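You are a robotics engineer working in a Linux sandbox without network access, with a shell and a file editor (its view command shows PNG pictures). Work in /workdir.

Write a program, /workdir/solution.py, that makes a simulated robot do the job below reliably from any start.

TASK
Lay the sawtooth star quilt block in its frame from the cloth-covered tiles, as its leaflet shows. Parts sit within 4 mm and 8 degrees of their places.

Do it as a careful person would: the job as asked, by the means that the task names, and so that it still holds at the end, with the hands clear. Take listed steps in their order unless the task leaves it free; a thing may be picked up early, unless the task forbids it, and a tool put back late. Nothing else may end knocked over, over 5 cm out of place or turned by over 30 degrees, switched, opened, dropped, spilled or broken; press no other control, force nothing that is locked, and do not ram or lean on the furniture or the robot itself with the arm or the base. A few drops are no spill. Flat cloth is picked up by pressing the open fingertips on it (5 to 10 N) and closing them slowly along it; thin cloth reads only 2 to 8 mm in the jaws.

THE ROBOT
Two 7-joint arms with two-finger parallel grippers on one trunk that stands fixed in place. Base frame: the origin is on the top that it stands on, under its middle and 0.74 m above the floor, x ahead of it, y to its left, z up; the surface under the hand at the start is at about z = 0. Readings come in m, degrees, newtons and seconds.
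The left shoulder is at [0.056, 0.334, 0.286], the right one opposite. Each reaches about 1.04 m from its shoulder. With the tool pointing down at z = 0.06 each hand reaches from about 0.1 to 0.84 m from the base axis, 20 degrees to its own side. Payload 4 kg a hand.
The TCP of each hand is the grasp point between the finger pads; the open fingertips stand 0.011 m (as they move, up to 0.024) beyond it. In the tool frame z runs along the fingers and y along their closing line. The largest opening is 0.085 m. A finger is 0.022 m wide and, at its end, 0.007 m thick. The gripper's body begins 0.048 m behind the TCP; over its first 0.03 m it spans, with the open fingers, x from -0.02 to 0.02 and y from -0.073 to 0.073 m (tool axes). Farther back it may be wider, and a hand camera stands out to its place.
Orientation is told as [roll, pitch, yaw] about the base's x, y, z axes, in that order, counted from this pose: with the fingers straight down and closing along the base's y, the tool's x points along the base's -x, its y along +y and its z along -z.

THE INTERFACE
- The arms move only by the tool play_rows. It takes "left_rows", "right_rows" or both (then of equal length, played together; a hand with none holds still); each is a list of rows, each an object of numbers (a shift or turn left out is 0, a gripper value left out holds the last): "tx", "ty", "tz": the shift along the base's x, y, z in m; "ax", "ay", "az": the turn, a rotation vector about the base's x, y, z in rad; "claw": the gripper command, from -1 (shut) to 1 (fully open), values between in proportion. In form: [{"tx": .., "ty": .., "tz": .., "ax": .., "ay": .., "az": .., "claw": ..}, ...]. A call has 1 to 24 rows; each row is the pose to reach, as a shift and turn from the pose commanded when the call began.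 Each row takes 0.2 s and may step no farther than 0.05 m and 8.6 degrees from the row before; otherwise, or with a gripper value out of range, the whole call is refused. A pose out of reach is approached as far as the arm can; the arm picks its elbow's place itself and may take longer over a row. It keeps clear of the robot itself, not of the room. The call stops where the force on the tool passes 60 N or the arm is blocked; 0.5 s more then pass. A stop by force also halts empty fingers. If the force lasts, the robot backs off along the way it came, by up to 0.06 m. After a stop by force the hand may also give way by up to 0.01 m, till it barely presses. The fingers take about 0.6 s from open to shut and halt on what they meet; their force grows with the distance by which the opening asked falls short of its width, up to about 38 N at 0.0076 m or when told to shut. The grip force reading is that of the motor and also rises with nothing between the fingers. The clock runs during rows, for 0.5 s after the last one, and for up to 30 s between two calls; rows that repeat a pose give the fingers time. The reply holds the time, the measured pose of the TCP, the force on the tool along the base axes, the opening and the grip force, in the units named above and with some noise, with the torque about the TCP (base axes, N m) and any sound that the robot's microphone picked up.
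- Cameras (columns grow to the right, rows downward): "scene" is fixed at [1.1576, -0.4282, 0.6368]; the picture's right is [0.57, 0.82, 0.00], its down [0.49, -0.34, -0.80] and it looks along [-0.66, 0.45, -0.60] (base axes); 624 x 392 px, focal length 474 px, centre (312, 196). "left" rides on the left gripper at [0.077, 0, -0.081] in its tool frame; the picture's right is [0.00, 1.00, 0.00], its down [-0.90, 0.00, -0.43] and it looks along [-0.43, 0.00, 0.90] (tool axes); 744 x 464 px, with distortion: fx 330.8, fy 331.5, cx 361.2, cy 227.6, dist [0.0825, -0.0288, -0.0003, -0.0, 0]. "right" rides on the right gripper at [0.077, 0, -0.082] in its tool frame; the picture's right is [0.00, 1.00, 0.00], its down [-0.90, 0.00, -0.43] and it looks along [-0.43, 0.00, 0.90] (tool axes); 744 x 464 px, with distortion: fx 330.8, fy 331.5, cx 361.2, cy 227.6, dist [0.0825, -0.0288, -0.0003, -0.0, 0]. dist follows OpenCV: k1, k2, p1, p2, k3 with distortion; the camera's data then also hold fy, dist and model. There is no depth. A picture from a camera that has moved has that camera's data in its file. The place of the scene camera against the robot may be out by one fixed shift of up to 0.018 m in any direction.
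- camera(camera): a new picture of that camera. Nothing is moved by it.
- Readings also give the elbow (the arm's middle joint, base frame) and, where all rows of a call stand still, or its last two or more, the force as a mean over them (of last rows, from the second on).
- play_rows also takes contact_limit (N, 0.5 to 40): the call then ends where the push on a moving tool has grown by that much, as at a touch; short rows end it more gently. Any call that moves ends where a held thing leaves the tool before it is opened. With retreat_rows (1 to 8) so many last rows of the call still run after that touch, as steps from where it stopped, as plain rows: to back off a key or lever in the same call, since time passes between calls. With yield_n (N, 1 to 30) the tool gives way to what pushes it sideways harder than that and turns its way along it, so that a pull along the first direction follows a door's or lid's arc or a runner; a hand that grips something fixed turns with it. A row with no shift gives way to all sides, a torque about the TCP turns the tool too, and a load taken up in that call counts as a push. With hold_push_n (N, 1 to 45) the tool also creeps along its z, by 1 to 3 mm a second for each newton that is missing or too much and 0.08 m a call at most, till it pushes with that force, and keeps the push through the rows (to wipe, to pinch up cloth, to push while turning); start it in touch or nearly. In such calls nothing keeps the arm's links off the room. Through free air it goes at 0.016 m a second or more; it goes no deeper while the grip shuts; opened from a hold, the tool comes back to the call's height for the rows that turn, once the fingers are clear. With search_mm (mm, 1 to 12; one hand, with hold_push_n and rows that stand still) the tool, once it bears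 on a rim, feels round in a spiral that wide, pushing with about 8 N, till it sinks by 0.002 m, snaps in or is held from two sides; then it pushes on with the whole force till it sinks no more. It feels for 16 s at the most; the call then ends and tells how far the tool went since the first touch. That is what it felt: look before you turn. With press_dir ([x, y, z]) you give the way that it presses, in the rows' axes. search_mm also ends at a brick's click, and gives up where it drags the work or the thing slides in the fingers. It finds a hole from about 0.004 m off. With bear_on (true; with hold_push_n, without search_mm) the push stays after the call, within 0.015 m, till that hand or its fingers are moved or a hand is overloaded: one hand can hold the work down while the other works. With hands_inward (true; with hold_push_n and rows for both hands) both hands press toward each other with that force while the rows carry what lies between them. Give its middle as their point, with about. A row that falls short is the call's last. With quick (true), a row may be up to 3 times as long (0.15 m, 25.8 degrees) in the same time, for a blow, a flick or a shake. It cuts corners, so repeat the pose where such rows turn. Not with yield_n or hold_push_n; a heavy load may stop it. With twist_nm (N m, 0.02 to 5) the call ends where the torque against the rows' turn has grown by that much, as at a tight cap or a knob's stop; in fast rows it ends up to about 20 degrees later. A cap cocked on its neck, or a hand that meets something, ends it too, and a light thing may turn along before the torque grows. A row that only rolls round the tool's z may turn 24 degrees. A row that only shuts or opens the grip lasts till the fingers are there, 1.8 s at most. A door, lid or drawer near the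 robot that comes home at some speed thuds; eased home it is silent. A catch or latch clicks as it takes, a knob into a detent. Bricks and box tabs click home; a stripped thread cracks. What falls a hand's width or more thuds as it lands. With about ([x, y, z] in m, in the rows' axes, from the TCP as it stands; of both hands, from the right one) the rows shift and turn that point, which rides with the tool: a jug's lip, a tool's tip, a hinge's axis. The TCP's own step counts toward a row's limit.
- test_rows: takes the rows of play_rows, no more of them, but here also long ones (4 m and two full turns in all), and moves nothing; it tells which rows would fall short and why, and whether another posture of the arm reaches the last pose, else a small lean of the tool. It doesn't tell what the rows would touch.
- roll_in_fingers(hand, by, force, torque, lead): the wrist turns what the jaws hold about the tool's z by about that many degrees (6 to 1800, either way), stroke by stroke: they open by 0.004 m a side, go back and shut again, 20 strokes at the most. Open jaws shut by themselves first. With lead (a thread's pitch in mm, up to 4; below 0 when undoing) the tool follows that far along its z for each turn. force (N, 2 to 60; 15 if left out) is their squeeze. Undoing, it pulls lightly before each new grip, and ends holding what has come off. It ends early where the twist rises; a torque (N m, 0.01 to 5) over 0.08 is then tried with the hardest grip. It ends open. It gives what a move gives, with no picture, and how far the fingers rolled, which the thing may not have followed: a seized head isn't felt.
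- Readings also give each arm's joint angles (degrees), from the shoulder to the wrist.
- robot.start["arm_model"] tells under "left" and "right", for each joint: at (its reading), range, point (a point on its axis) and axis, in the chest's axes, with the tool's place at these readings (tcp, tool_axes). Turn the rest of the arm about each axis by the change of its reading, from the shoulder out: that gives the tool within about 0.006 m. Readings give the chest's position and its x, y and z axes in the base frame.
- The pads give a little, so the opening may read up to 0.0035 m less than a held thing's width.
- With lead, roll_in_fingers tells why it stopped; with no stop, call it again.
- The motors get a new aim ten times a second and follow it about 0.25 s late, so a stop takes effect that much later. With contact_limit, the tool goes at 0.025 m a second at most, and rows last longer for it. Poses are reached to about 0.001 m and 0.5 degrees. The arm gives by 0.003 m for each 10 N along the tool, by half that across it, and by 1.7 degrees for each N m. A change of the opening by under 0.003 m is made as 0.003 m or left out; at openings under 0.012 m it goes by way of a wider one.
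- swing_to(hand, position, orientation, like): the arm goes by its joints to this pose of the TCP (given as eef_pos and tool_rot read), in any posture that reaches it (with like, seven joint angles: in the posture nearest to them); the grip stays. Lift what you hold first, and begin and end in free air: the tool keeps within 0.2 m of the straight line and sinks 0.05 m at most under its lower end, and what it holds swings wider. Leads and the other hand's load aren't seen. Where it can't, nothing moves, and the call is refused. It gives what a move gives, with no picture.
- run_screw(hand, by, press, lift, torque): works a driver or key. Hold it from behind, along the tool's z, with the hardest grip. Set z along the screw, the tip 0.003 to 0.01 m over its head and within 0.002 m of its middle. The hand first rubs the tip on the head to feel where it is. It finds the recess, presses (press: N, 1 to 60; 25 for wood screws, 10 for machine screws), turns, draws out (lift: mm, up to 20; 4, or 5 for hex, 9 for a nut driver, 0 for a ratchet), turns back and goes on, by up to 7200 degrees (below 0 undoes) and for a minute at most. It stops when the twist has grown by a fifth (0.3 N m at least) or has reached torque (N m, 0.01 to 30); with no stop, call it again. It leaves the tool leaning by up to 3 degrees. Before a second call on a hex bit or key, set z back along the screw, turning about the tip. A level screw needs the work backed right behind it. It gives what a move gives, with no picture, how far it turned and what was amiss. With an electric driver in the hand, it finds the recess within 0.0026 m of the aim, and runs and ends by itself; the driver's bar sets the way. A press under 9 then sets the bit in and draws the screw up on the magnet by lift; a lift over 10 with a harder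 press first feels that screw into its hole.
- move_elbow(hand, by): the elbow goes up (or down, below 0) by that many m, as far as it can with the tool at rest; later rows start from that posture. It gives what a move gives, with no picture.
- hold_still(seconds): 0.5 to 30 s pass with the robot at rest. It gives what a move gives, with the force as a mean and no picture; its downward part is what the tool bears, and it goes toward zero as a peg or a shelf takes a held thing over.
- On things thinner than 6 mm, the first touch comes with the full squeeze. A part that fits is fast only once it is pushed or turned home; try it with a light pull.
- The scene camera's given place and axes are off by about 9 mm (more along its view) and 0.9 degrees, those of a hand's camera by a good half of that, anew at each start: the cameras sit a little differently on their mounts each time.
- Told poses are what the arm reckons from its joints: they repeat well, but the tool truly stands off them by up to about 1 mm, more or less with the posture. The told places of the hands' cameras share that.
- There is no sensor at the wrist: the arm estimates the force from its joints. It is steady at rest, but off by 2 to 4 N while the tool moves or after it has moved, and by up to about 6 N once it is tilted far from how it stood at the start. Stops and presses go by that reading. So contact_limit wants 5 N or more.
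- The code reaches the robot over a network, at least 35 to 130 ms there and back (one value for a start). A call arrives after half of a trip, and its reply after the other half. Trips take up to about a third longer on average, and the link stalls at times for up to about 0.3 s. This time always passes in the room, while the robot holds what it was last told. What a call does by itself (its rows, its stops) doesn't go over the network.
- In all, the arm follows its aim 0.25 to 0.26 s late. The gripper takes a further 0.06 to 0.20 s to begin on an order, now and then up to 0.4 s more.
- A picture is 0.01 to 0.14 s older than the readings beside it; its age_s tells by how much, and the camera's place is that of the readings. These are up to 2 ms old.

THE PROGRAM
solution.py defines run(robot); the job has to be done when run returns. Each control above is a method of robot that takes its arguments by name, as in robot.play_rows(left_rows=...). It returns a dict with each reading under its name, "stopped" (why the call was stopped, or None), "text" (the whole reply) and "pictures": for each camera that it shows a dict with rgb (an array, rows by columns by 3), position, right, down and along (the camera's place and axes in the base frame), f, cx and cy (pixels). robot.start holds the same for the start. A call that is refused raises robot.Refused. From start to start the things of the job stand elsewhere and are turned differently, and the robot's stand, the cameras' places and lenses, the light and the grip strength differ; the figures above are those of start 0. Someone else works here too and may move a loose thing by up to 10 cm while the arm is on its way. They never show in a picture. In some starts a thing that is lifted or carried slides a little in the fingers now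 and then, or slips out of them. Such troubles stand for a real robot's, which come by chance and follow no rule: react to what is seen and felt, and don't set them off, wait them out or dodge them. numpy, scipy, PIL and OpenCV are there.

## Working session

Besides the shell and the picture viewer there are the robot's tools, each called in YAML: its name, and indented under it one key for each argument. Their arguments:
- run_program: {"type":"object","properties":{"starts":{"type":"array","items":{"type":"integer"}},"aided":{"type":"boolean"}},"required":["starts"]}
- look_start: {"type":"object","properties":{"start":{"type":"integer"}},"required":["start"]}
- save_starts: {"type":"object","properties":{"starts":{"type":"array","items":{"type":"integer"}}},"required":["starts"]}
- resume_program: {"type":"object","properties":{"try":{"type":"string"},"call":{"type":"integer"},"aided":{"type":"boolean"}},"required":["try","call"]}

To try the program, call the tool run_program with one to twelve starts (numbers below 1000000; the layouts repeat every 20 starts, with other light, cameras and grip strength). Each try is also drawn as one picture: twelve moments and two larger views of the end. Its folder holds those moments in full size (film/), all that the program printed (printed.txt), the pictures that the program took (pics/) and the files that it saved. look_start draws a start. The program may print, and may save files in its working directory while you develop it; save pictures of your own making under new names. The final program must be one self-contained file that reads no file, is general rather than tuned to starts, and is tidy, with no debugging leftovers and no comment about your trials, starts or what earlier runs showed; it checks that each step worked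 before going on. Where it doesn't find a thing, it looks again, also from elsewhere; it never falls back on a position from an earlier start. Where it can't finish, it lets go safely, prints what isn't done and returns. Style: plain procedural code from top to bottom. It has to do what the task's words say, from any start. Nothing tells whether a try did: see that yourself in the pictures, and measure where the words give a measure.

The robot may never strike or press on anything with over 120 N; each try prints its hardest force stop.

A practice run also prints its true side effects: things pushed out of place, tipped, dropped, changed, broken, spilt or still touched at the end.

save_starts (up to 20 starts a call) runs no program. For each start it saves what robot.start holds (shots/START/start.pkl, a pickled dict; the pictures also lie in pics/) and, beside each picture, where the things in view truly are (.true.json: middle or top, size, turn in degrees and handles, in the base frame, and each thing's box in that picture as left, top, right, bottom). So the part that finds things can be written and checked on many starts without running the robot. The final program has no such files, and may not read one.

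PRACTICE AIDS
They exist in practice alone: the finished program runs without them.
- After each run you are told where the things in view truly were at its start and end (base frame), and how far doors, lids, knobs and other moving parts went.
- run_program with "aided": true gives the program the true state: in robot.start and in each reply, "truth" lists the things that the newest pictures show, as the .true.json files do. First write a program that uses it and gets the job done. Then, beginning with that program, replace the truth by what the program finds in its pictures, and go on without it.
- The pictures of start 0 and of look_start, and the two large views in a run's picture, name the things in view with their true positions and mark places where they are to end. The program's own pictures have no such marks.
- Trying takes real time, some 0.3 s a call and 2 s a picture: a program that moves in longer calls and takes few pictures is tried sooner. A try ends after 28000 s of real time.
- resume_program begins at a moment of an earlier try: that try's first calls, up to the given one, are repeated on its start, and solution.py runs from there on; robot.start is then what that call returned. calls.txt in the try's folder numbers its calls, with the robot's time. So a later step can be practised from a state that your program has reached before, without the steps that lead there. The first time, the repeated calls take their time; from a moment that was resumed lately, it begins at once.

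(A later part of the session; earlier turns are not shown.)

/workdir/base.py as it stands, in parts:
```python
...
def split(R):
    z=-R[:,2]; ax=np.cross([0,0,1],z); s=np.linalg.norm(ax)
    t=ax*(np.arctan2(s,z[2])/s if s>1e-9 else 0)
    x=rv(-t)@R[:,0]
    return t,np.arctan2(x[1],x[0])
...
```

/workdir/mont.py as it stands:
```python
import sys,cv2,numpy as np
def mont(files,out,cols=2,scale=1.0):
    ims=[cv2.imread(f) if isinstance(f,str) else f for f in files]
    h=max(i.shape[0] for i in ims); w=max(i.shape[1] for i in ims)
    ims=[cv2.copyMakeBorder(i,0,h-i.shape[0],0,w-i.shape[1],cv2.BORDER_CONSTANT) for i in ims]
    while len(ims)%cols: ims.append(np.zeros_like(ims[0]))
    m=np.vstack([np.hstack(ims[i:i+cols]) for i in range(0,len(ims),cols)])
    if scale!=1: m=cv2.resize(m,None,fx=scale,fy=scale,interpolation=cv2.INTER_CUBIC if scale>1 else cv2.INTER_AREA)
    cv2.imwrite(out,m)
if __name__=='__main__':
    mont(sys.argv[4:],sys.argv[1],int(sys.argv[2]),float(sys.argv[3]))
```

run_program:
  starts: [320,321,322,323,324,326,328,332,333,335,337,338]

```text
start 320: the program ran to its end; ended at 609 s after 421 calls; force stops 0; side effects: none; picture: runs/020_start320/film.png
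truly, at the start (base frame, m): block frame middle [0.54, 0.035, 0.016], turned 0.0 degrees; large square tile middle [0.715, 0.09, 0.021], turned 6.0 degrees; small square tile middle [0.265, 0.119, 0.021], turned 36.0 degrees; large triangle tile middle [0.715, -0.012, 0.021], turned -6.0 degrees; small triangle tile middle [0.081, 0.178, 0.017], turned 177.0 degrees; small triangle tile middle [0.226, -0.135, 0.013], turned 27.0 degrees; small square tile middle [0.179, 0.187, 0.018], turned -22.0 degrees; large triangle tile middle [0.861, -0.043, 0.021], turned -126.0 degrees; small triangle tile middle [0.261, 0.041, 0.021], turned 7.0 degrees; small triangle tile middle [0.472, -0.093, 0.021], turned -12.0 degrees; small square tile middle [0.326, 0.131, 0.021], turned -11.0 degrees; large triangle tile middle [0.882, 0.059, 0.021], turned 161.0 degrees; small triangle tile middle [0.329, 0.042, 0.021], turned 14.0 degrees; small triangle tile middle [0.379, -0.112, 0.019], turned 146.0 degrees; small square tile middle [0.409, 0.136, 0.021], turned 148.0 degrees; large triangle tile middle [0.85, 0.125, 0.021], turned -3.0 degrees
truly, at the end (base frame, m): block frame middle [0.54, 0.035, 0.016], turned 0.0 degrees; large square tile middle [0.54, 0.035, 0.028], turned 90.0 degrees; small square tile middle [0.482, -0.022, 0.028], turned 0.0 degrees; large triangle tile middle [0.54, -0.022, 0.028], turned 0.0 degrees; small triangle tile middle [0.559, 0.093, 0.028], turned 90.0 degrees; small triangle tile middle [0.598, 0.055, 0.028], turned -90.0 degrees; small square tile middle [0.597, 0.093, 0.028], turned -90.0 degrees; large triangle tile middle [0.54, 0.093, 0.028], turned 180.0 degrees; small triangle tile middle [0.482, 0.016, 0.028], turned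 90.0 degrees; small triangle tile middle [0.52, 0.093, 0.028], turned 0.0 degrees; small square tile middle [0.597, -0.022, 0.028], turned 0.0 degrees; large triangle tile middle [0.482, 0.035, 0.028], turned -90.0 degrees; small triangle tile middle [0.598, 0.015, 0.028], turned 0.0 degrees; small triangle tile middle [0.482, 0.056, 0.028], turned 179.0 degrees; small square tile middle [0.482, 0.093, 0.028], turned 180.0 degrees; large triangle tile middle [0.598, 0.036, 0.028], turned 90.0 degrees

start 321: the program ran to its end; ended at 449 s after 322 calls; force stops 0; side effects: none; picture: runs/020_start321/film.png
truly, at the start (base frame, m): block frame middle [0.54, 0.035, 0.016], turned 0.0 degrees; large square tile middle [0.741, 0.081, 0.021], turned 8.0 degrees; small square tile middle [0.147, 0.093, 0.021], turned -95.0 degrees; large triangle tile middle [0.715, -0.012, 0.021], turned -6.0 degrees; small triangle tile middle [0.247, 0.051, 0.021], turned 24.0 degrees; small triangle tile middle [0.211, -0.128, 0.017], turned -27.0 degrees; small square tile middle [0.254, 0.11, 0.021], turned -3.0 degrees; large triangle tile middle [0.912, -0.089, 0.021], turned -98.0 degrees; small triangle tile middle [0.095, 0.157, 0.017], turned 89.0 degrees; small triangle tile middle [0.242, -0.044, 0.021], turned -30.0 degrees; small square tile middle [0.388, 0.149, 0.021], turned 130.0 degrees; large triangle tile middle [0.819, 0.189, 0.019], turned -88.0 degrees; small triangle tile middle [0.329, 0.042, 0.021], turned 14.0 degrees; small triangle tile middle [0.383, -0.216, 0.013], turned 161.0 degrees; small square tile middle [0.582, 0.165, 0.021], turned 158.0 degrees; large triangle tile middle [0.87, 0.049, 0.021], turned 130.0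 degrees
truly, at the end (base frame, m): block frame middle [0.54, 0.035, 0.016], turned 0.0 degrees; large square tile middle [0.541, 0.035, 0.028], turned 90.0 degrees; small square tile middle [0.598, -0.022, 0.028], turned 0.0 degrees; large triangle tile middle [0.541, -0.022, 0.028], turned 0.0 degrees; small triangle tile middle [0.598, 0.015, 0.028], turned 0.0 degrees; small triangle tile middle [0.559, 0.094, 0.028], turned 90.0 degrees; small square tile middle [0.483, -0.021, 0.028], turned 0.0 degrees; large triangle tile middle [0.598, 0.035, 0.028], turned 90.0 degrees; small triangle tile middle [0.482, 0.055, 0.028], turned -179.0 degrees; small triangle tile middle [0.482, 0.016, 0.028], turned 91.0 degrees; small square tile middle [0.483, 0.093, 0.028], turned 90.0 degrees; large triangle tile middle [0.482, 0.036, 0.028], turned -90.0 degrees; small triangle tile middle [0.521, 0.093, 0.028], turned 0.0 degrees; small triangle tile middle [0.56, -0.023, 0.028], turned 180.0 degrees; small square tile middle [0.598, 0.093, 0.028], turned -180.0 degrees; large triangle tile middle [0.539, 0.093, 0.028], turned -180.0 degrees

start 322: the program ran to its end; ended at 496 s after 353 calls; force stops 0; side effects: none; picture: runs/020_start322/film.png
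truly, at the start (base frame, m): block frame middle [0.551, 0.075, 0.016], turned 101.0 degrees; large square tile middle [0.715, 0.09, 0.021], turned 6.0 degrees; small square tile middle [0.103, 0.007, 0.019], turned -80.0 degrees; large triangle tile middle [0.811, 0.053, 0.021], turned 28.0 degrees; small triangle tile middle [0.084, 0.167, 0.0], turned 71.0 degrees; small triangle tile middle [0.165, -0.073, 0.021], turned -61.0 degrees; small square tile middle [0.308, 0.169, 0.021], turned 14.0 degrees; large triangle tile middle [0.864, -0.06, 0.021], turned 78.0 degrees; small triangle tile middle [0.245, 0.099, 0.021], turned -122.0 degrees; small triangle tile middle [0.288, -0.271, 0.013], turned -132.0 degrees; small square tile middle [0.323, 0.11, 0.021], turned 6.0 degrees; large triangle tile middle [0.794, 0.142, 0.021], turned -98.0 degrees; small triangle tile middle [0.329, 0.042, 0.021], turned 14.0 degrees; small triangle tile middle [0.312, -0.131, 0.012], turned -144.0 degrees; small square tile middle [0.392, 0.11, 0.021], turned 15.0 degrees; large triangle tile middle [0.879, 0.143, 0.021], turned 60.0 degrees
truly, at the end (base frame, m): block frame middle [0.551, 0.075, 0.016], turned 101.0 degrees; large square tile middle [0.552, 0.075, 0.028], turned 101.0 degrees; small square tile middle [0.597, 0.143, 0.028], turned -169.0 degrees; large triangle tile middle [0.563, 0.019, 0.028], turned 11.0 degrees; small triangle tile middle [0.612, 0.067, 0.028], turned 11.0 degrees; small triangle tile middle [0.559, 0.136, 0.028], turned 101.0 degrees; small square tile middle [0.619, 0.03, 0.028], turned 11.0 degrees; large triangle tile middle [0.608, 0.087, 0.028], turned 101.0 degrees; small triangle tile middle [0.582, 0.022, 0.028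], turned -169.0 degrees; small triangle tile middle [0.491, 0.084, 0.028], turned -169.0 degrees; small square tile middle [0.505, 0.008, 0.028], turned -79.0 degrees; large triangle tile middle [0.54, 0.132, 0.028], turned -169.0 degrees; small triangle tile middle [0.543, 0.014, 0.028], turned -79.0 degrees; small triangle tile middle [0.604, 0.107, 0.028], turned -79.0 degrees; small square tile middle [0.484, 0.121, 0.028], turned 11.0 degrees; large triangle tile middle [0.494, 0.065, 0.028], turned -79.0 degrees
Setback: the fingers did not shut on the tile as they should

start 323: the program ran to its end; ended at 412 s after 294 calls; force stops 0; side effects: none; picture: runs/020_start323/film.png
truly, at the start (base frame, m): block frame middle [0.54, 0.035, 0.016], turned 0.0 degrees; large square tile middle [0.745, 0.09, 0.021], turned -114.0 degrees; small square tile middle [0.264, 0.096, 0.021], turned 179.0 degrees; large triangle tile middle [0.715, -0.012, 0.021], turned -6.0 degrees; small triangle tile middle [0.242, 0.032, 0.021], turned 45.0 degrees; small triangle tile middle [0.209, -0.119, 0.018], turned -2.0 degrees; small square tile middle [0.206, 0.186, 0.019], turned -128.0 degrees; large triangle tile middle [0.901, -0.109, 0.02], turned 49.0 degrees; small triangle tile middle [0.126, 0.097, 0.021], turned -105.0 degrees; small triangle tile middle [0.112, -0.08, 0.021], turned -137.0 degrees; small square tile middle [0.323, 0.11, 0.021], turned 6.0 degrees; large triangle tile middle [0.919, -0.006, 0.021], turned 62.0 degrees; small triangle tile middle [0.338, 0.163, 0.021], turned 95.0 degrees; small triangle tile middle [0.293, -0.111, 0.019], turned 77.0 degrees; small square tile middle [0.403, 0.119, 0.021], turned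 -130.0 degrees; large triangle tile middle [0.867, 0.146, 0.021], turned -158.0 degrees
truly, at the end (base frame, m): block frame middle [0.54, 0.035, 0.016], turned 0.0 degrees; large square tile middle [0.541, 0.035, 0.028], turned -180.0 degrees; small square tile middle [0.598, -0.022, 0.028], turned 180.0 degrees; large triangle tile middle [0.54, -0.023, 0.028], turned 0.0 degrees; small triangle tile middle [0.599, 0.016, 0.028], turned 0.0 degrees; small triangle tile middle [0.559, 0.094, 0.028], turned 90.0 degrees; small square tile middle [0.598, 0.093, 0.028], turned -180.0 degrees; large triangle tile middle [0.54, 0.093, 0.028], turned -180.0 degrees; small triangle tile middle [0.482, 0.056, 0.028], turned 180.0 degrees; small triangle tile middle [0.52, -0.021, 0.028], turned -89.0 degrees; small square tile middle [0.483, -0.022, 0.028], turned 0.0 degrees; large triangle tile middle [0.598, 0.036, 0.028], turned 90.0 degrees; small triangle tile middle [0.482, 0.016, 0.028], turned 90.0 degrees; small triangle tile middle [0.559, -0.022, 0.028], turned -180.0 degrees; small square tile middle [0.483, 0.093, 0.028], turned 180.0 degrees; large triangle tile middle [0.482, 0.036, 0.028], turned -90.0 degrees

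start 324: the program ran to its end; ended at 428 s after 299 calls; force stops 0; side effects: none; picture: runs/020_start324/film.png
truly, at the start (base frame, m): block frame middle [0.54, 0.035, 0.016], turned 0.0 degrees; large square tile middle [0.715, 0.078, 0.021], turned -38.0 degrees; small square tile middle [0.096, 0.141, 0.018], turned -33.0 degrees; large triangle tile middle [0.715, -0.012, 0.021], turned -6.0 degrees; small triangle tile middle [0.112, -0.005, 0.021], turned 104.0 degrees; small triangle tile middle [0.329, -0.163, 0.013], turned -122.0 degrees; small square tile middle [0.164, 0.184, 0.019], turned 42.0 degrees; large triangle tile middle [0.861, -0.099, 0.021], turned 139.0 degrees; small triangle tile middle [0.261, 0.09, 0.021], turned -53.0 degrees; small triangle tile middle [0.262, -0.032, 0.021], turned -3.0 degrees; small square tile middle [0.334, 0.148, 0.021], turned -11.0 degrees; large triangle tile middle [0.931, 0.009, 0.021], turned 129.0 degrees; small triangle tile middle [0.549, 0.177, 0.021], turned -155.0 degrees; small triangle tile middle [0.294, -0.089, 0.021], turned 52.0 degrees; small square tile middle [0.46, 0.171, 0.021], turned -174.0 degrees; large triangle tile middle [0.827, 0.143, 0.021], turned 36.0 degrees
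truly, at the end (base frame, m): block frame middle [0.54, 0.035, 0.016], turned 0.0 degrees; large square tile middle [0.54, 0.035, 0.028], turned 0.0 degrees; small square tile middle [0.483, -0.023, 0.028], turned -90.0 degrees; large triangle tile middle [0.541, -0.022, 0.028], turned 0.0 degrees; small triangle tile middle [0.482, 0.055, 0.028], turned 180.0 degrees; small triangle tile middle [0.521, 0.093, 0.028], turned 1.0 degrees; small square tile middle [0.598, 0.092, 0.028], turned 0.0 degrees; large triangle tile middle [0.598, 0.035, 0.028], turned 91.0 degrees; small triangle tile middle [0.52, -0.023, 0.028], turned -90.0 degrees; small triangle tile middle [0.599, 0.055, 0.028], turned -89.0 degrees; small square tile middle [0.598, -0.023, 0.028], turned 0.0 degrees; large triangle tile middle [0.54, 0.093, 0.028], turned -180.0 degrees; small triangle tile middle [0.56, 0.094, 0.028], turned 89.0 degrees; small triangle tile middle [0.483, 0.015, 0.028], turned 90.0 degrees; small square tile middle [0.483, 0.093, 0.028], turned -180.0 degrees; large triangle tile middle [0.483, 0.035, 0.028], turned -90.0 degrees

start 326: the program ran to its end; ended at 455 s after 305 calls; force stops 0; side effects: none; picture: runs/020_start326/film.png
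truly, at the start (base frame, m): block frame middle [0.54, 0.035, 0.016], turned 0.0 degrees; large square tile middle [0.715, 0.09, 0.021], turned 6.0 degrees; small square tile middle [0.13, 0.096, 0.021], turned 13.0 degrees; large triangle tile middle [0.801, -0.014, 0.021], turned 104.0 degrees; small triangle tile middle [0.132, 0.009, 0.021], turned -156.0 degrees; small triangle tile middle [0.134, -0.061, 0.021], turned -121.0 degrees; small square tile middle [0.254, 0.11, 0.021], turned -3.0 degrees; large triangle tile middle [0.838, -0.142, 0.013], turned -78.0 degrees; small triangle tile middle [0.261, 0.041, 0.021], turned 7.0 degrees; small triangle tile middle [0.446, -0.108, 0.021], turned -162.0 degrees; small square tile middle [0.487, 0.169, 0.021], turned 57.0 degrees; large triangle tile middle [0.899, 0.044, 0.021], turned 6.0 degrees; small triangle tile middle [0.329, 0.042, 0.021], turned 14.0 degrees; small triangle tile middle [0.273, -0.151, 0.013], turned 112.0 degrees; small square tile middle [0.392, 0.11, 0.021], turned 15.0 degrees; large triangle tile middle [0.802, 0.113, 0.021], turned 67.0 degrees
truly, at the end (base frame, m): block frame middle [0.54, 0.035, 0.016], turned 0.0 degrees; large square tile middle [0.54, 0.035, 0.028], turned 90.0 degrees; small square tile middle [0.598, 0.093, 0.028], turned -90.0 degrees; large triangle tile middle [0.54, 0.093, 0.028], turned -180.0 degrees; small triangle tile middle [0.561, -0.023, 0.028], turned -179.0 degrees; small triangle tile middle [0.561, 0.093, 0.028], turned 90.0 degrees; small square tile middle [0.482, -0.023, 0.028], turned 0.0 degrees; large triangle tile middle [0.482, 0.036, 0.028], turned -90.0 degrees; small triangle tile middle [0.598, 0.055, 0.028],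 turned -90.0 degrees; small triangle tile middle [0.521, -0.023, 0.028], turned -90.0 degrees; small square tile middle [0.598, -0.023, 0.028], turned 0.0 degrees; large triangle tile middle [0.598, 0.035, 0.028], turned 90.0 degrees; small triangle tile middle [0.482, 0.015, 0.028], turned 90.0 degrees; small triangle tile middle [0.482, 0.055, 0.028], turned 179.0 degrees; small square tile middle [0.483, 0.093, 0.028], turned 0.0 degrees; large triangle tile middle [0.541, -0.022, 0.028], turned 0.0 degrees

start 328: the program ran to its end; ended at 470 s after 346 calls; force stops 0; side effects: none; picture: runs/020_start328/film.png
truly, at the start (base frame, m): block frame middle [0.54, 0.035, 0.016], turned 0.0 degrees; large square tile middle [0.701, 0.078, 0.021], turned 154.0 degrees; small square tile middle [0.19, 0.166, 0.021], turned -49.0 degrees; large triangle tile middle [0.938, 0.048, 0.021], turned -148.0 degrees; small triangle tile middle [0.202, 0.053, 0.021], turned -96.0 degrees; small triangle tile middle [0.163, -0.038, 0.021], turned -40.0 degrees; small square tile middle [0.353, -0.017, 0.021], turned 10.0 degrees; large triangle tile middle [0.937, -0.044, 0.021], turned -60.0 degrees; small triangle tile middle [0.129, 0.068, 0.021], turned -13.0 degrees; small triangle tile middle [0.171, -0.11, 0.021], turned -145.0 degrees; small square tile middle [0.45, 0.164, 0.021], turned 102.0 degrees; large triangle tile middle [0.803, 0.017, 0.021], turned 52.0 degrees; small triangle tile middle [0.329, 0.042, 0.021], turned 14.0 degrees; small triangle tile middle [0.267, -0.12, 0.017], turned -81.0 degrees; small square tile middle [0.345, 0.109, 0.021], turned -42.0 degrees; large triangle tile middle [0.835, 0.108, 0.021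], turned 6.0 degrees
truly, at the end (base frame, m): block frame middle [0.54, 0.035, 0.016], turned 0.0 degrees; large square tile middle [0.54, 0.035, 0.028], turned 90.0 degrees; small square tile middle [0.598, 0.092, 0.028], turned -90.0 degrees; large triangle tile middle [0.54, 0.093, 0.028], turned -180.0 degrees; small triangle tile middle [0.56, -0.022, 0.028], turned 179.0 degrees; small triangle tile middle [0.559, 0.093, 0.028], turned 90.0 degrees; small square tile middle [0.482, -0.023, 0.028], turned 0.0 degrees; large triangle tile middle [0.483, 0.035, 0.028], turned -90.0 degrees; small triangle tile middle [0.598, 0.055, 0.028], turned -90.0 degrees; small triangle tile middle [0.482, 0.014, 0.028], turned 90.0 degrees; small square tile middle [0.482, 0.093, 0.028], turned 90.0 degrees; large triangle tile middle [0.541, -0.023, 0.028], turned 0.0 degrees; small triangle tile middle [0.482, 0.056, 0.028], turned -180.0 degrees; small triangle tile middle [0.597, 0.015, 0.028], turned 0.0 degrees; small square tile middle [0.598, -0.023, 0.028], turned -180.0 degrees; large triangle tile middle [0.598, 0.036, 0.028], turned 90.0 degrees

start 332: the program ran to its end; ended at 472 s after 339 calls; force stops 0; side effects: none; picture: runs/020_start332/film.png
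truly, at the start (base frame, m): block frame middle [0.551, 0.034, 0.016], turned 0.0 degrees; large square tile middle [0.744, 0.127, 0.021], turned -68.0 degrees; small square tile middle [0.14, 0.158, 0.021], turned 127.0 degrees; large triangle tile middle [0.742, -0.011, 0.021], turned -77.0 degrees; small triangle tile middle [0.306, 0.021, 0.021], turned 63.0 degrees; small triangle tile middle [0.371, -0.057, 0.021], turned 171.0 degrees; small square tile middle [0.293, 0.102, 0.021], turned -4.0 degrees; large triangle tile middle [0.807, -0.142, 0.015], turned 114.0 degrees; small triangle tile middle [0.12, 0.077, 0.022], turned -49.0 degrees; small triangle tile middle [0.123, -0.021, 0.021], turned 70.0 degrees; small square tile middle [0.501, 0.17, 0.021], turned -87.0 degrees; large triangle tile middle [0.826, -0.002, 0.021], turned -162.0 degrees; small triangle tile middle [0.349, 0.096, 0.021], turned 106.0 degrees; small triangle tile middle [0.291, -0.136, 0.0], turned 175.0 degrees; small square tile middle [0.336, 0.167, 0.021], turned 176.0 degrees; large triangle tile middle [0.854, 0.186, 0.019], turned 92.0 degrees
truly, at the end (base frame, m): block frame middle [0.551, 0.034, 0.016], turned 0.0 degrees; large square tile middle [0.551, 0.034, 0.028], turned 0.0 degrees; small square tile middle [0.609, 0.092, 0.028], turned 1.0 degrees; large triangle tile middle [0.551, -0.023, 0.028], turned 0.0 degrees; small triangle tile middle [0.494, 0.015, 0.028], turned 91.0 degrees; small triangle tile middle [0.572, -0.024, 0.028], turned 180.0 degrees; small square tile middle [0.494, -0.023, 0.028], turned 0.0 degrees; large triangle tile middle [0.551, 0.092, 0.028], turned 180.0 degrees; small triangle tile middle [0.61, 0.055, 0.028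], turned -89.0 degrees; small triangle tile middle [0.61, 0.014, 0.028], turned 0.0 degrees; small square tile middle [0.494, 0.092, 0.028], turned -90.0 degrees; large triangle tile middle [0.493, 0.035, 0.028], turned -90.0 degrees; small triangle tile middle [0.572, 0.092, 0.028], turned 90.0 degrees; small triangle tile middle [0.532, -0.024, 0.028], turned -90.0 degrees; small square tile middle [0.609, -0.024, 0.028], turned -180.0 degrees; large triangle tile middle [0.609, 0.035, 0.028], turned 90.0 degrees

start 333: the program ran to its end; ended at 479 s after 334 calls; force stops 0; side effects: none; picture: runs/020_start333/film.png
truly, at the start (base frame, m): block frame middle [0.54, 0.035, 0.016], turned 0.0 degrees; large square tile middle [0.711, 0.142, 0.021], turned -171.0 degrees; small square tile middle [0.205, 0.106, 0.021], turned -118.0 degrees; large triangle tile middle [0.715, -0.012, 0.021], turned -6.0 degrees; small triangle tile middle [0.186, -0.001, 0.021], turned 138.0 degrees; small triangle tile middle [0.145, -0.095, 0.021], turned 125.0 degrees; small square tile middle [0.3, 0.166, 0.021], turned 171.0 degrees; large triangle tile middle [0.917, -0.055, 0.021], turned -116.0 degrees; small triangle tile middle [0.129, 0.147, 0.021], turned 111.0 degrees; small triangle tile middle [0.313, -0.121, 0.017], turned 1.0 degrees; small square tile middle [0.323, 0.11, 0.021], turned 6.0 degrees; large triangle tile middle [0.911, 0.027, 0.021], turned 0.0 degrees; small triangle tile middle [0.329, 0.042, 0.021], turned 14.0 degrees; small triangle tile middle [0.373, -0.157, 0.013], turned -86.0 degrees; small square tile middle [0.369, 0.169, 0.021], turned 83.0 degrees; large triangle tile middle [0.865, 0.174, 0.021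], turned 47.0 degrees
truly, at the end (base frame, m): block frame middle [0.54, 0.035, 0.016], turned 0.0 degrees; large square tile middle [0.541, 0.035, 0.028], turned -90.0 degrees; small square tile middle [0.598, 0.093, 0.028], turned 90.0 degrees; large triangle tile middle [0.541, -0.023, 0.028], turned 0.0 degrees; small triangle tile middle [0.482, 0.056, 0.028], turned 179.0 degrees; small triangle tile middle [0.56, -0.022, 0.028], turned 180.0 degrees; small square tile middle [0.483, -0.022, 0.028], turned 90.0 degrees; large triangle tile middle [0.54, 0.093, 0.028], turned 180.0 degrees; small triangle tile middle [0.598, 0.055, 0.028], turned -90.0 degrees; small triangle tile middle [0.56, 0.094, 0.028], turned 90.0 degrees; small square tile middle [0.598, -0.022, 0.028], turned -90.0 degrees; large triangle tile middle [0.598, 0.035, 0.028], turned 90.0 degrees; small triangle tile middle [0.598, 0.015, 0.028], turned 0.0 degrees; small triangle tile middle [0.521, -0.023, 0.028], turned -90.0 degrees; small square tile middle [0.482, 0.093, 0.028], turned 90.0 degrees; large triangle tile middle [0.483, 0.036, 0.028], turned -90.0 degrees
Setback: the tile slipped out of the fingers

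start 335: the program ran to its end; ended at 432 s after 307 calls; force stops 0; side effects: none; picture: runs/020_start335/film.png
truly, at the start (base frame, m): block frame middle [0.554, 0.037, 0.016], turned 1.0 degrees; large square tile middle [0.751, 0.128, 0.021], turned -173.0 degrees; small square tile middle [0.171, 0.07, 0.021], turned 84.0 degrees; large triangle tile middle [0.73, -0.006, 0.021], turned -5.0 degrees; small triangle tile middle [0.142, 0.002, 0.021], turned -113.0 degrees; small triangle tile middle [0.144, -0.113, 0.021], turned -75.0 degrees; small square tile middle [0.137, 0.149, 0.021], turned -53.0 degrees; large triangle tile middle [0.908, -0.042, 0.021], turned -33.0 degrees; small triangle tile middle [0.224, 0.192, 0.018], turned 118.0 degrees; small triangle tile middle [0.305, -0.049, 0.021], turned -55.0 degrees; small square tile middle [0.336, 0.108, 0.021], turned 7.0 degrees; large triangle tile middle [0.852, 0.123, 0.021], turned 118.0 degrees; small triangle tile middle [0.343, 0.04, 0.021], turned 15.0 degrees; small triangle tile middle [0.629, -0.095, 0.021], turned -38.0 degrees; small square tile middle [0.404, 0.124, 0.021], turned -42.0 degrees; large triangle tile middle [0.948, 0.059, 0.021], turned -135.0 degrees
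truly, at the end (base frame, m): block frame middle [0.554, 0.037, 0.016], turned 1.0 degrees; large square tile middle [0.555, 0.036, 0.028], turned -89.0 degrees; small square tile middle [0.613, -0.02, 0.028], turned -179.0 degrees; large triangle tile middle [0.612, 0.038, 0.028], turned 91.0 degrees; small triangle tile middle [0.576, -0.02, 0.028], turned -179.0 degrees; small triangle tile middle [0.497, 0.055, 0.028], turned -179.0 degrees; small square tile middle [0.611, 0.096, 0.028], turned -179.0 degrees; large triangle tile middle [0.555, -0.021, 0.028], turned 1.0 degrees; small triangle tile middle [0.573, 0.095, 0.028], turned 91.0 degrees; small triangle tile middle [0.497, 0.016, 0.028], turned 91.0 degrees; small square tile middle [0.498, -0.022, 0.028], turned 91.0 degrees; large triangle tile middle [0.553, 0.095, 0.028], turned -179.0 degrees; small triangle tile middle [0.613, 0.019, 0.028], turned 1.0 degrees; small triangle tile middle [0.536, -0.021, 0.028], turned -89.0 degrees; small square tile middle [0.496, 0.094, 0.028], turned -89.0 degrees; large triangle tile middle [0.496, 0.037, 0.028], turned -89.0 degrees

start 337: the program ran to its end; ended at 506 s after 345 calls; force stops 0; side effects: none; picture: runs/020_start337/film.png
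truly, at the start (base frame, m): block frame middle [0.54, 0.035, 0.016], turned 0.0 degrees; large square tile middle [0.694, 0.052, 0.021], turned -107.0 degrees; small square tile middle [0.102, 0.142, 0.019], turned 145.0 degrees; large triangle tile middle [0.935, 0.004, 0.021], turned 136.0 degrees; small triangle tile middle [0.193, 0.041, 0.021], turned 0.0 degrees; small triangle tile middle [0.153, -0.042, 0.021], turned -115.0 degrees; small square tile middle [0.229, 0.131, 0.021], turned -135.0 degrees; large triangle tile middle [0.907, -0.109, 0.021], turned -63.0 degrees; small triangle tile middle [0.261, 0.041, 0.021], turned 7.0 degrees; small triangle tile middle [0.385, -0.187, 0.013], turned -108.0 degrees; small square tile middle [0.519, 0.164, 0.021], turned 6.0 degrees; large triangle tile middle [0.816, 0.19, 0.018], turned 151.0 degrees; small triangle tile middle [0.329, 0.042, 0.021], turned 14.0 degrees; small triangle tile middle [0.176, -0.127, 0.013], turned -97.0 degrees; small square tile middle [0.359, 0.18, 0.02], turned -10.0 degrees; large triangle tile middle [0.83, -0.011, 0.021], turned 82.0 degrees
truly, at the end (base frame, m): block frame middle [0.539, 0.035, 0.016], turned 0.0 degrees; large square tile middle [0.539, 0.036, 0.028], turned -179.0 degrees; small square tile middle [0.596, 0.093, 0.028], turned 0.0 degrees; large triangle tile middle [0.481, 0.035, 0.028], turned -89.0 degrees; small triangle tile middle [0.559, -0.022, 0.028], turned -179.0 degrees; small triangle tile middle [0.557, 0.093, 0.028], turned 92.0 degrees; small square tile middle [0.481, -0.022, 0.028], turned -180.0 degrees; large triangle tile middle [0.596, 0.036, 0.028], turned 90.0 degrees; small triangle tile middle [0.518, 0.093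, 0.028], turned 0.0 degrees; small triangle tile middle [0.519, -0.023, 0.028], turned -89.0 degrees; small square tile middle [0.481, 0.093, 0.028], turned 0.0 degrees; large triangle tile middle [0.539, -0.023, 0.028], turned 0.0 degrees; small triangle tile middle [0.597, 0.015, 0.028], turned 0.0 degrees; small triangle tile middle [0.481, 0.054, 0.028], turned -179.0 degrees; small square tile middle [0.597, -0.022, 0.028], turned -179.0 degrees; large triangle tile middle [0.538, 0.093, 0.028], turned -180.0 degrees

start 338: the program ran to its end; ended at 477 s after 332 calls; force stops 0; side effects: none; picture: runs/020_start338/film.png
truly, at the start (base frame, m): block frame middle [0.533, 0.032, 0.016], turned -1.0 degrees; large square tile middle [0.721, 0.106, 0.021], turned 120.0 degrees; small square tile middle [0.12, 0.156, 0.021], turned -28.0 degrees; large triangle tile middle [0.796, -0.019, 0.021], turned -136.0 degrees; small triangle tile middle [0.223, 0.17, 0.021], turned -100.0 degrees; small triangle tile middle [0.115, -0.047, 0.021], turned -99.0 degrees; small square tile middle [0.171, -0.019, 0.021], turned -171.0 degrees; large triangle tile middle [0.862, -0.115, 0.021], turned -96.0 degrees; small triangle tile middle [0.254, 0.045, 0.021], turned 6.0 degrees; small triangle tile middle [0.283, -0.074, 0.021], turned 132.0 degrees; small square tile middle [0.325, 0.149, 0.021], turned 117.0 degrees; large triangle tile middle [0.854, 0.178, 0.018], turned 68.0 degrees; small triangle tile middle [0.434, 0.194, 0.019], turned -169.0 degrees; small triangle tile middle [0.41, -0.179, 0.013], turned 55.0 degrees; small square tile middle [0.387, 0.11, 0.021], turned 14.0 degrees; large triangle tile middle [0.887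, 0.049, 0.021], turned 93.0 degrees
truly, at the end (base frame, m): block frame middle [0.533, 0.032, 0.016], turned -1.0 degrees; large square tile middle [0.534, 0.032, 0.028], turned 179.0 degrees; small square tile middle [0.592, 0.088, 0.028], turned 178.0 degrees; large triangle tile middle [0.534, 0.09, 0.028], turned 179.0 degrees; small triangle tile middle [0.592, 0.051, 0.028], turned -91.0 degrees; small triangle tile middle [0.515, 0.091, 0.028], turned -1.0 degrees; small square tile middle [0.475, -0.024, 0.028], turned 178.0 degrees; large triangle tile middle [0.476, 0.034, 0.028], turned -91.0 degrees; small triangle tile middle [0.591, 0.01, 0.028], turned -2.0 degrees; small triangle tile middle [0.475, 0.054, 0.028], turned 178.0 degrees; small square tile middle [0.589, -0.027, 0.028], turned 88.0 degrees; large triangle tile middle [0.532, -0.026, 0.028], turned -1.0 degrees; small triangle tile middle [0.552, -0.026, 0.028], turned 179.0 degrees; small triangle tile middle [0.476, 0.014, 0.028], turned 88.0 degrees; small square tile middle [0.476, 0.091, 0.028], turned -1.0 degrees; large triangle tile middle [0.591, 0.031, 0.028], turned 89.0 degrees
```

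```bash
cd /workdir && md5sum solution.py runs/020_start320/solution.py; ls runs/020_start320; python - <<'EOF'
import cv2,glob,numpy as np
from mont import mont
ims=[]
for r in sorted(glob.glob('/workdir/runs/020_*')):
    f=sorted(glob.glob(r+'/pics/*_right.png'))[-1]
    im=cv2.imread(f)[0:380,170:560].copy(); cv2.putText(im,r[-3:],(5,20),0,0.6,(255,255,0),2); ims.append(im)
mont(ims,'/workdir/v/a.png',4)
# the true end poses as the run reported them: frame, then Y B C R R B C R R B C R R B C (mm, mm, degrees)
T={320:"540 35 0|540 35 90|482 -22 0|540 -22 0|559 93 90|598 55 -90|597 93 -90|540 93 180|482 16 90|520 93 0|597 -22 0|482 35 -90|598 15 0|482 56 179|482 93 180|598 36 90",
321:"540 35 0|541 35 90|598 -22 0|541 -22 0|598 15 0|559 94 90|483 -21 0|598 35 90|482 55 -179|482 16 91|483 93 90|482 36 -90|521 93 0|560 -23 180|598 93 -180|539 93 -180",
322:"551 75 101|552 75 101|597 143 -169|563 19 11|612 67 11|559 136 101|619 30 11|608 87 101|582 22 -169|491 84 -169|505 8 -79|540 132 -169|543 14 -79|604 107 -79|484 121 11|494 65 -79",
323:"540 35 0|541 35 -180|598 -22 180|540 -23 0|599 16 0|559 94 90|598 93 -180|540 93 -180|482 56 180|520 -21 -89|483 -22 0|598 36 90|482 16 90|559 -22 -180|483 93 180|482 36 -90",
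324:"540 35 0|540 35 0|483 -23 -90|541 -22 0|482 55 180|521 93 1|598 92 0|598 35 91|520 -23 -90|599 55 -89|598 -23 0|540 93 -180|560 94 89|483 15 90|483 93 -180|483 35 -90",
326:"540 35 0|540 35 90|598 93 -90|540 93 -180|561 -23 -179|561 93 90|482 -23 0|482 36 -90|598 55 -90|521 -23 -90|598 -23 0|598 35 90|482 15 90|482 55 179|483 93 0|541 -22 0",
328:"540 35 0|540 35 90|598 92 -90|540 93 -180|560 -22 179|559 93 90|482 -23 0|483 35 -90|598 55 -90|482 14 90|482 93 90|541 -23 0|482 56 -180|597 15 0|598 -23 -180|598 36 90",
332:"551 34 0|551 34 0|609 92 1|551 -23 0|494 15 91|572 -24 180|494 -23 0|551 92 180|610 55 -89|610 14 0|494 92 -90|493 35 -90|572 92 90|532 -24 -90|609 -24 -180|609 35 90",
333:"540 35 0|541 35 -90|598 93 90|541 -23 0|482 56 179|560 -22 180|483 -22 90|540 93 180|598 55 -90|560 94 90|598 -22 -90|598 35 90|598 15 0|521 -23 -90|482 93 90|483 36 -90",
335:"554 37 1|555 36 -89|613 -20 -179|612 38 91|576 -20 -179|497 55 -179|611 96 -179|555 -21 1|573 95 91|497 16 91|498 -22 91|553 95 -179|613 19 1|536 -21 -89|496 94 -89|496 37 -89",
337:"539 35 0|539 36 -179|596 93 0|481 35 -89|559 -22 -179|557 93 92|481 -22 -180|596 36 90|518 93 0|519 -23 -89|481 93 0|539 -23 0|597 15 0|481 54 -179|597 -22 -179|538 93 -180",
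338:"533 32 -1|534 32 179|592 88 178|534 90 179|592 51 -91|515 91 -1|475 -24 178|476 34 -91|591 10 -2|475 54 178|589 -27 88|532 -26 -1|552 -26 179|476 14 88|476 91 -1|591 31 89"}
Q={'Y':[(0,0,0)],'B':[(-57,-57,0)],'C':[(0,-57,0)],'R':[(-19,-57,-90),(19,-57,180)]}
rot=lambda a:np.array([[np.cos(np.radians(a)),-np.sin(np.radians(a))],[np.sin(np.radians(a)),np.cos(np.radians(a))]])
for k,s in T.items():
    v=np.array([x.split() for x in s.split('|')],float); f=v[0]; out=[]; used=set()
    for kind,t in zip('YBCRRBCRRBCRRBC',v[1:]):
        per=90 if kind in 'YB' else 360
        d,a,key=min((np.linalg.norm(f[:2]+rot(f[2]+q)@[x,y]-t[:2]),abs((t[2]-f[2]-q-yaw+per/2)%per-per/2),(kind,q,x)) for x,y,yaw in Q[kind] for q in (0,90,180,270))
        out.append((d,a)); used.add(key)
    print(k,'max mm, deg',np.max(out,axis=0).round(1),'distinct places',len(used))
EOF
```

```text
43562417158dc3a96f1426f674d3f19a  solution.py
43562417158dc3a96f1426f674d3f19a  runs/020_start320/solution.py
calls.txt
film
film.png
pics
printed.txt
solution.py
320 max mm, deg [2.2 1. ] distinct places 15
321 max mm, deg [2. 1.] distinct places 15
322 max mm, deg [2.6 0. ] distinct places 15
323 max mm, deg [2.2 1. ] distinct places 15
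324 max mm, deg [2.2 1. ] distinct places 15
326 max mm, deg [2.2 1. ] distinct places 15
328 max mm, deg [2.2 1. ] distinct places 15
332 max mm, deg [2.8 1. ] distinct places 15
333 max mm, deg [2.2 1. ] distinct places 15
335 max mm, deg [2. 0.] distinct places 15
337 max mm, deg [2.2 2. ] distinct places 15
338 max mm, deg [2.4 1. ] distinct places 15
```

View /workdir/v/a.png

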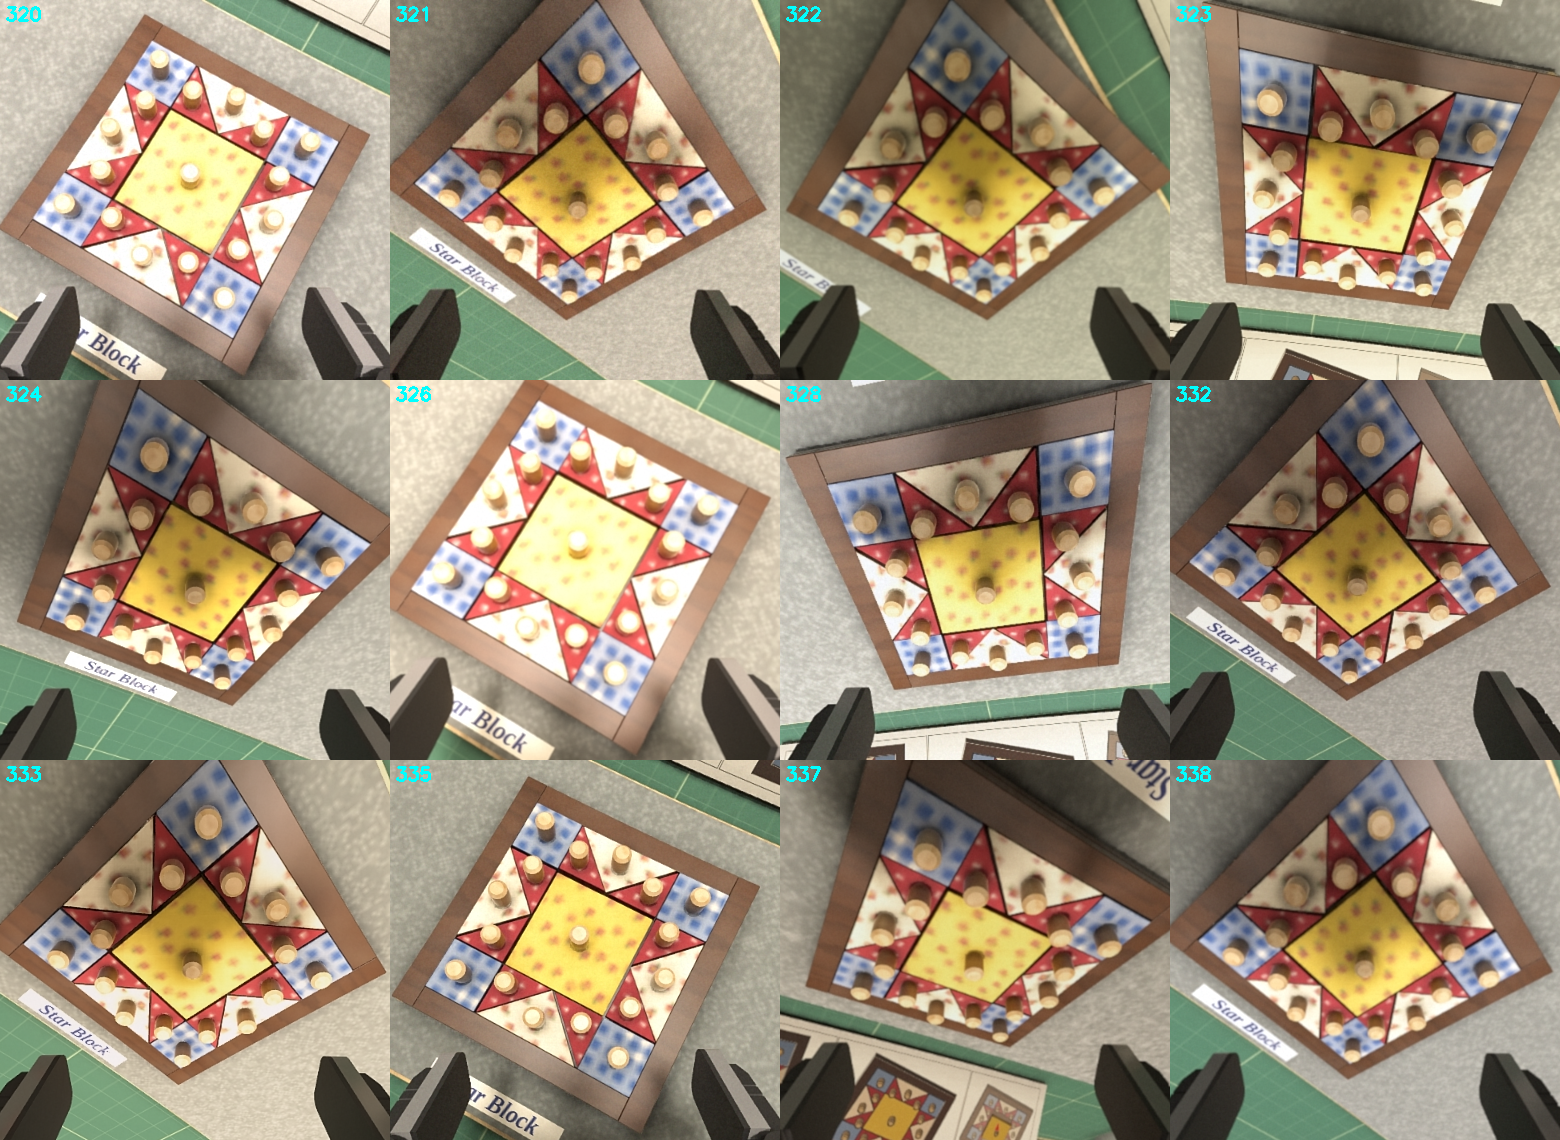

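View /workdir/runs/020_start322/film.png

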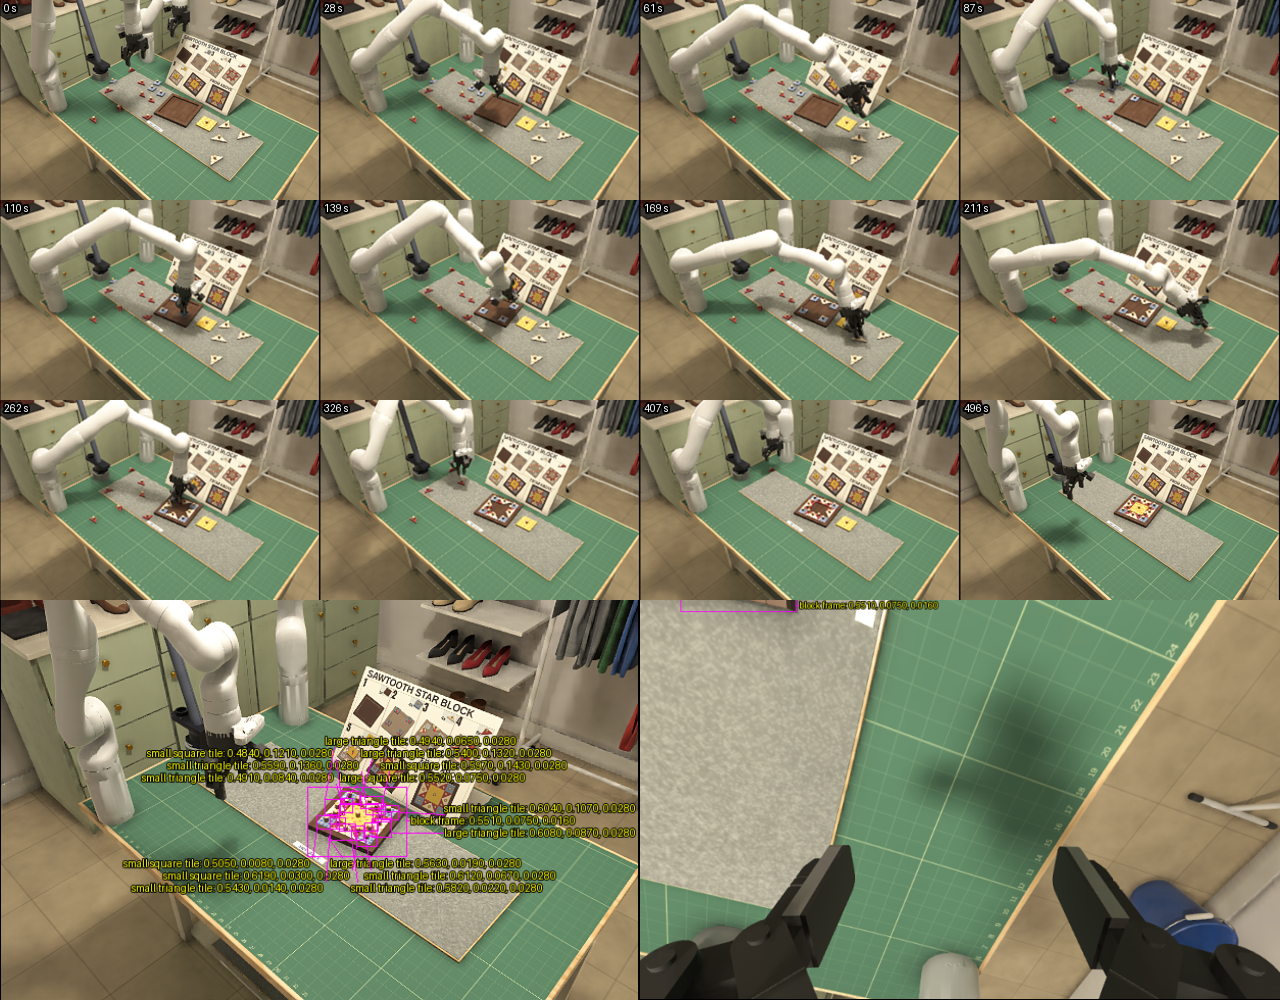

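```bash
cd /workdir && md5sum solution.py && python3 -c "import ast;ast.parse(open('solution.py').read());print('parses')" && wc -l solution.py && grep -nE "open\(|pickle|truth|imwrite|\.save\(|np\.load" solution.py || echo "no file access or truth use"
```

```text
43562417158dc3a96f1426f674d3f19a  solution.py
parses
1810 solution.py
no file access or truth use
```

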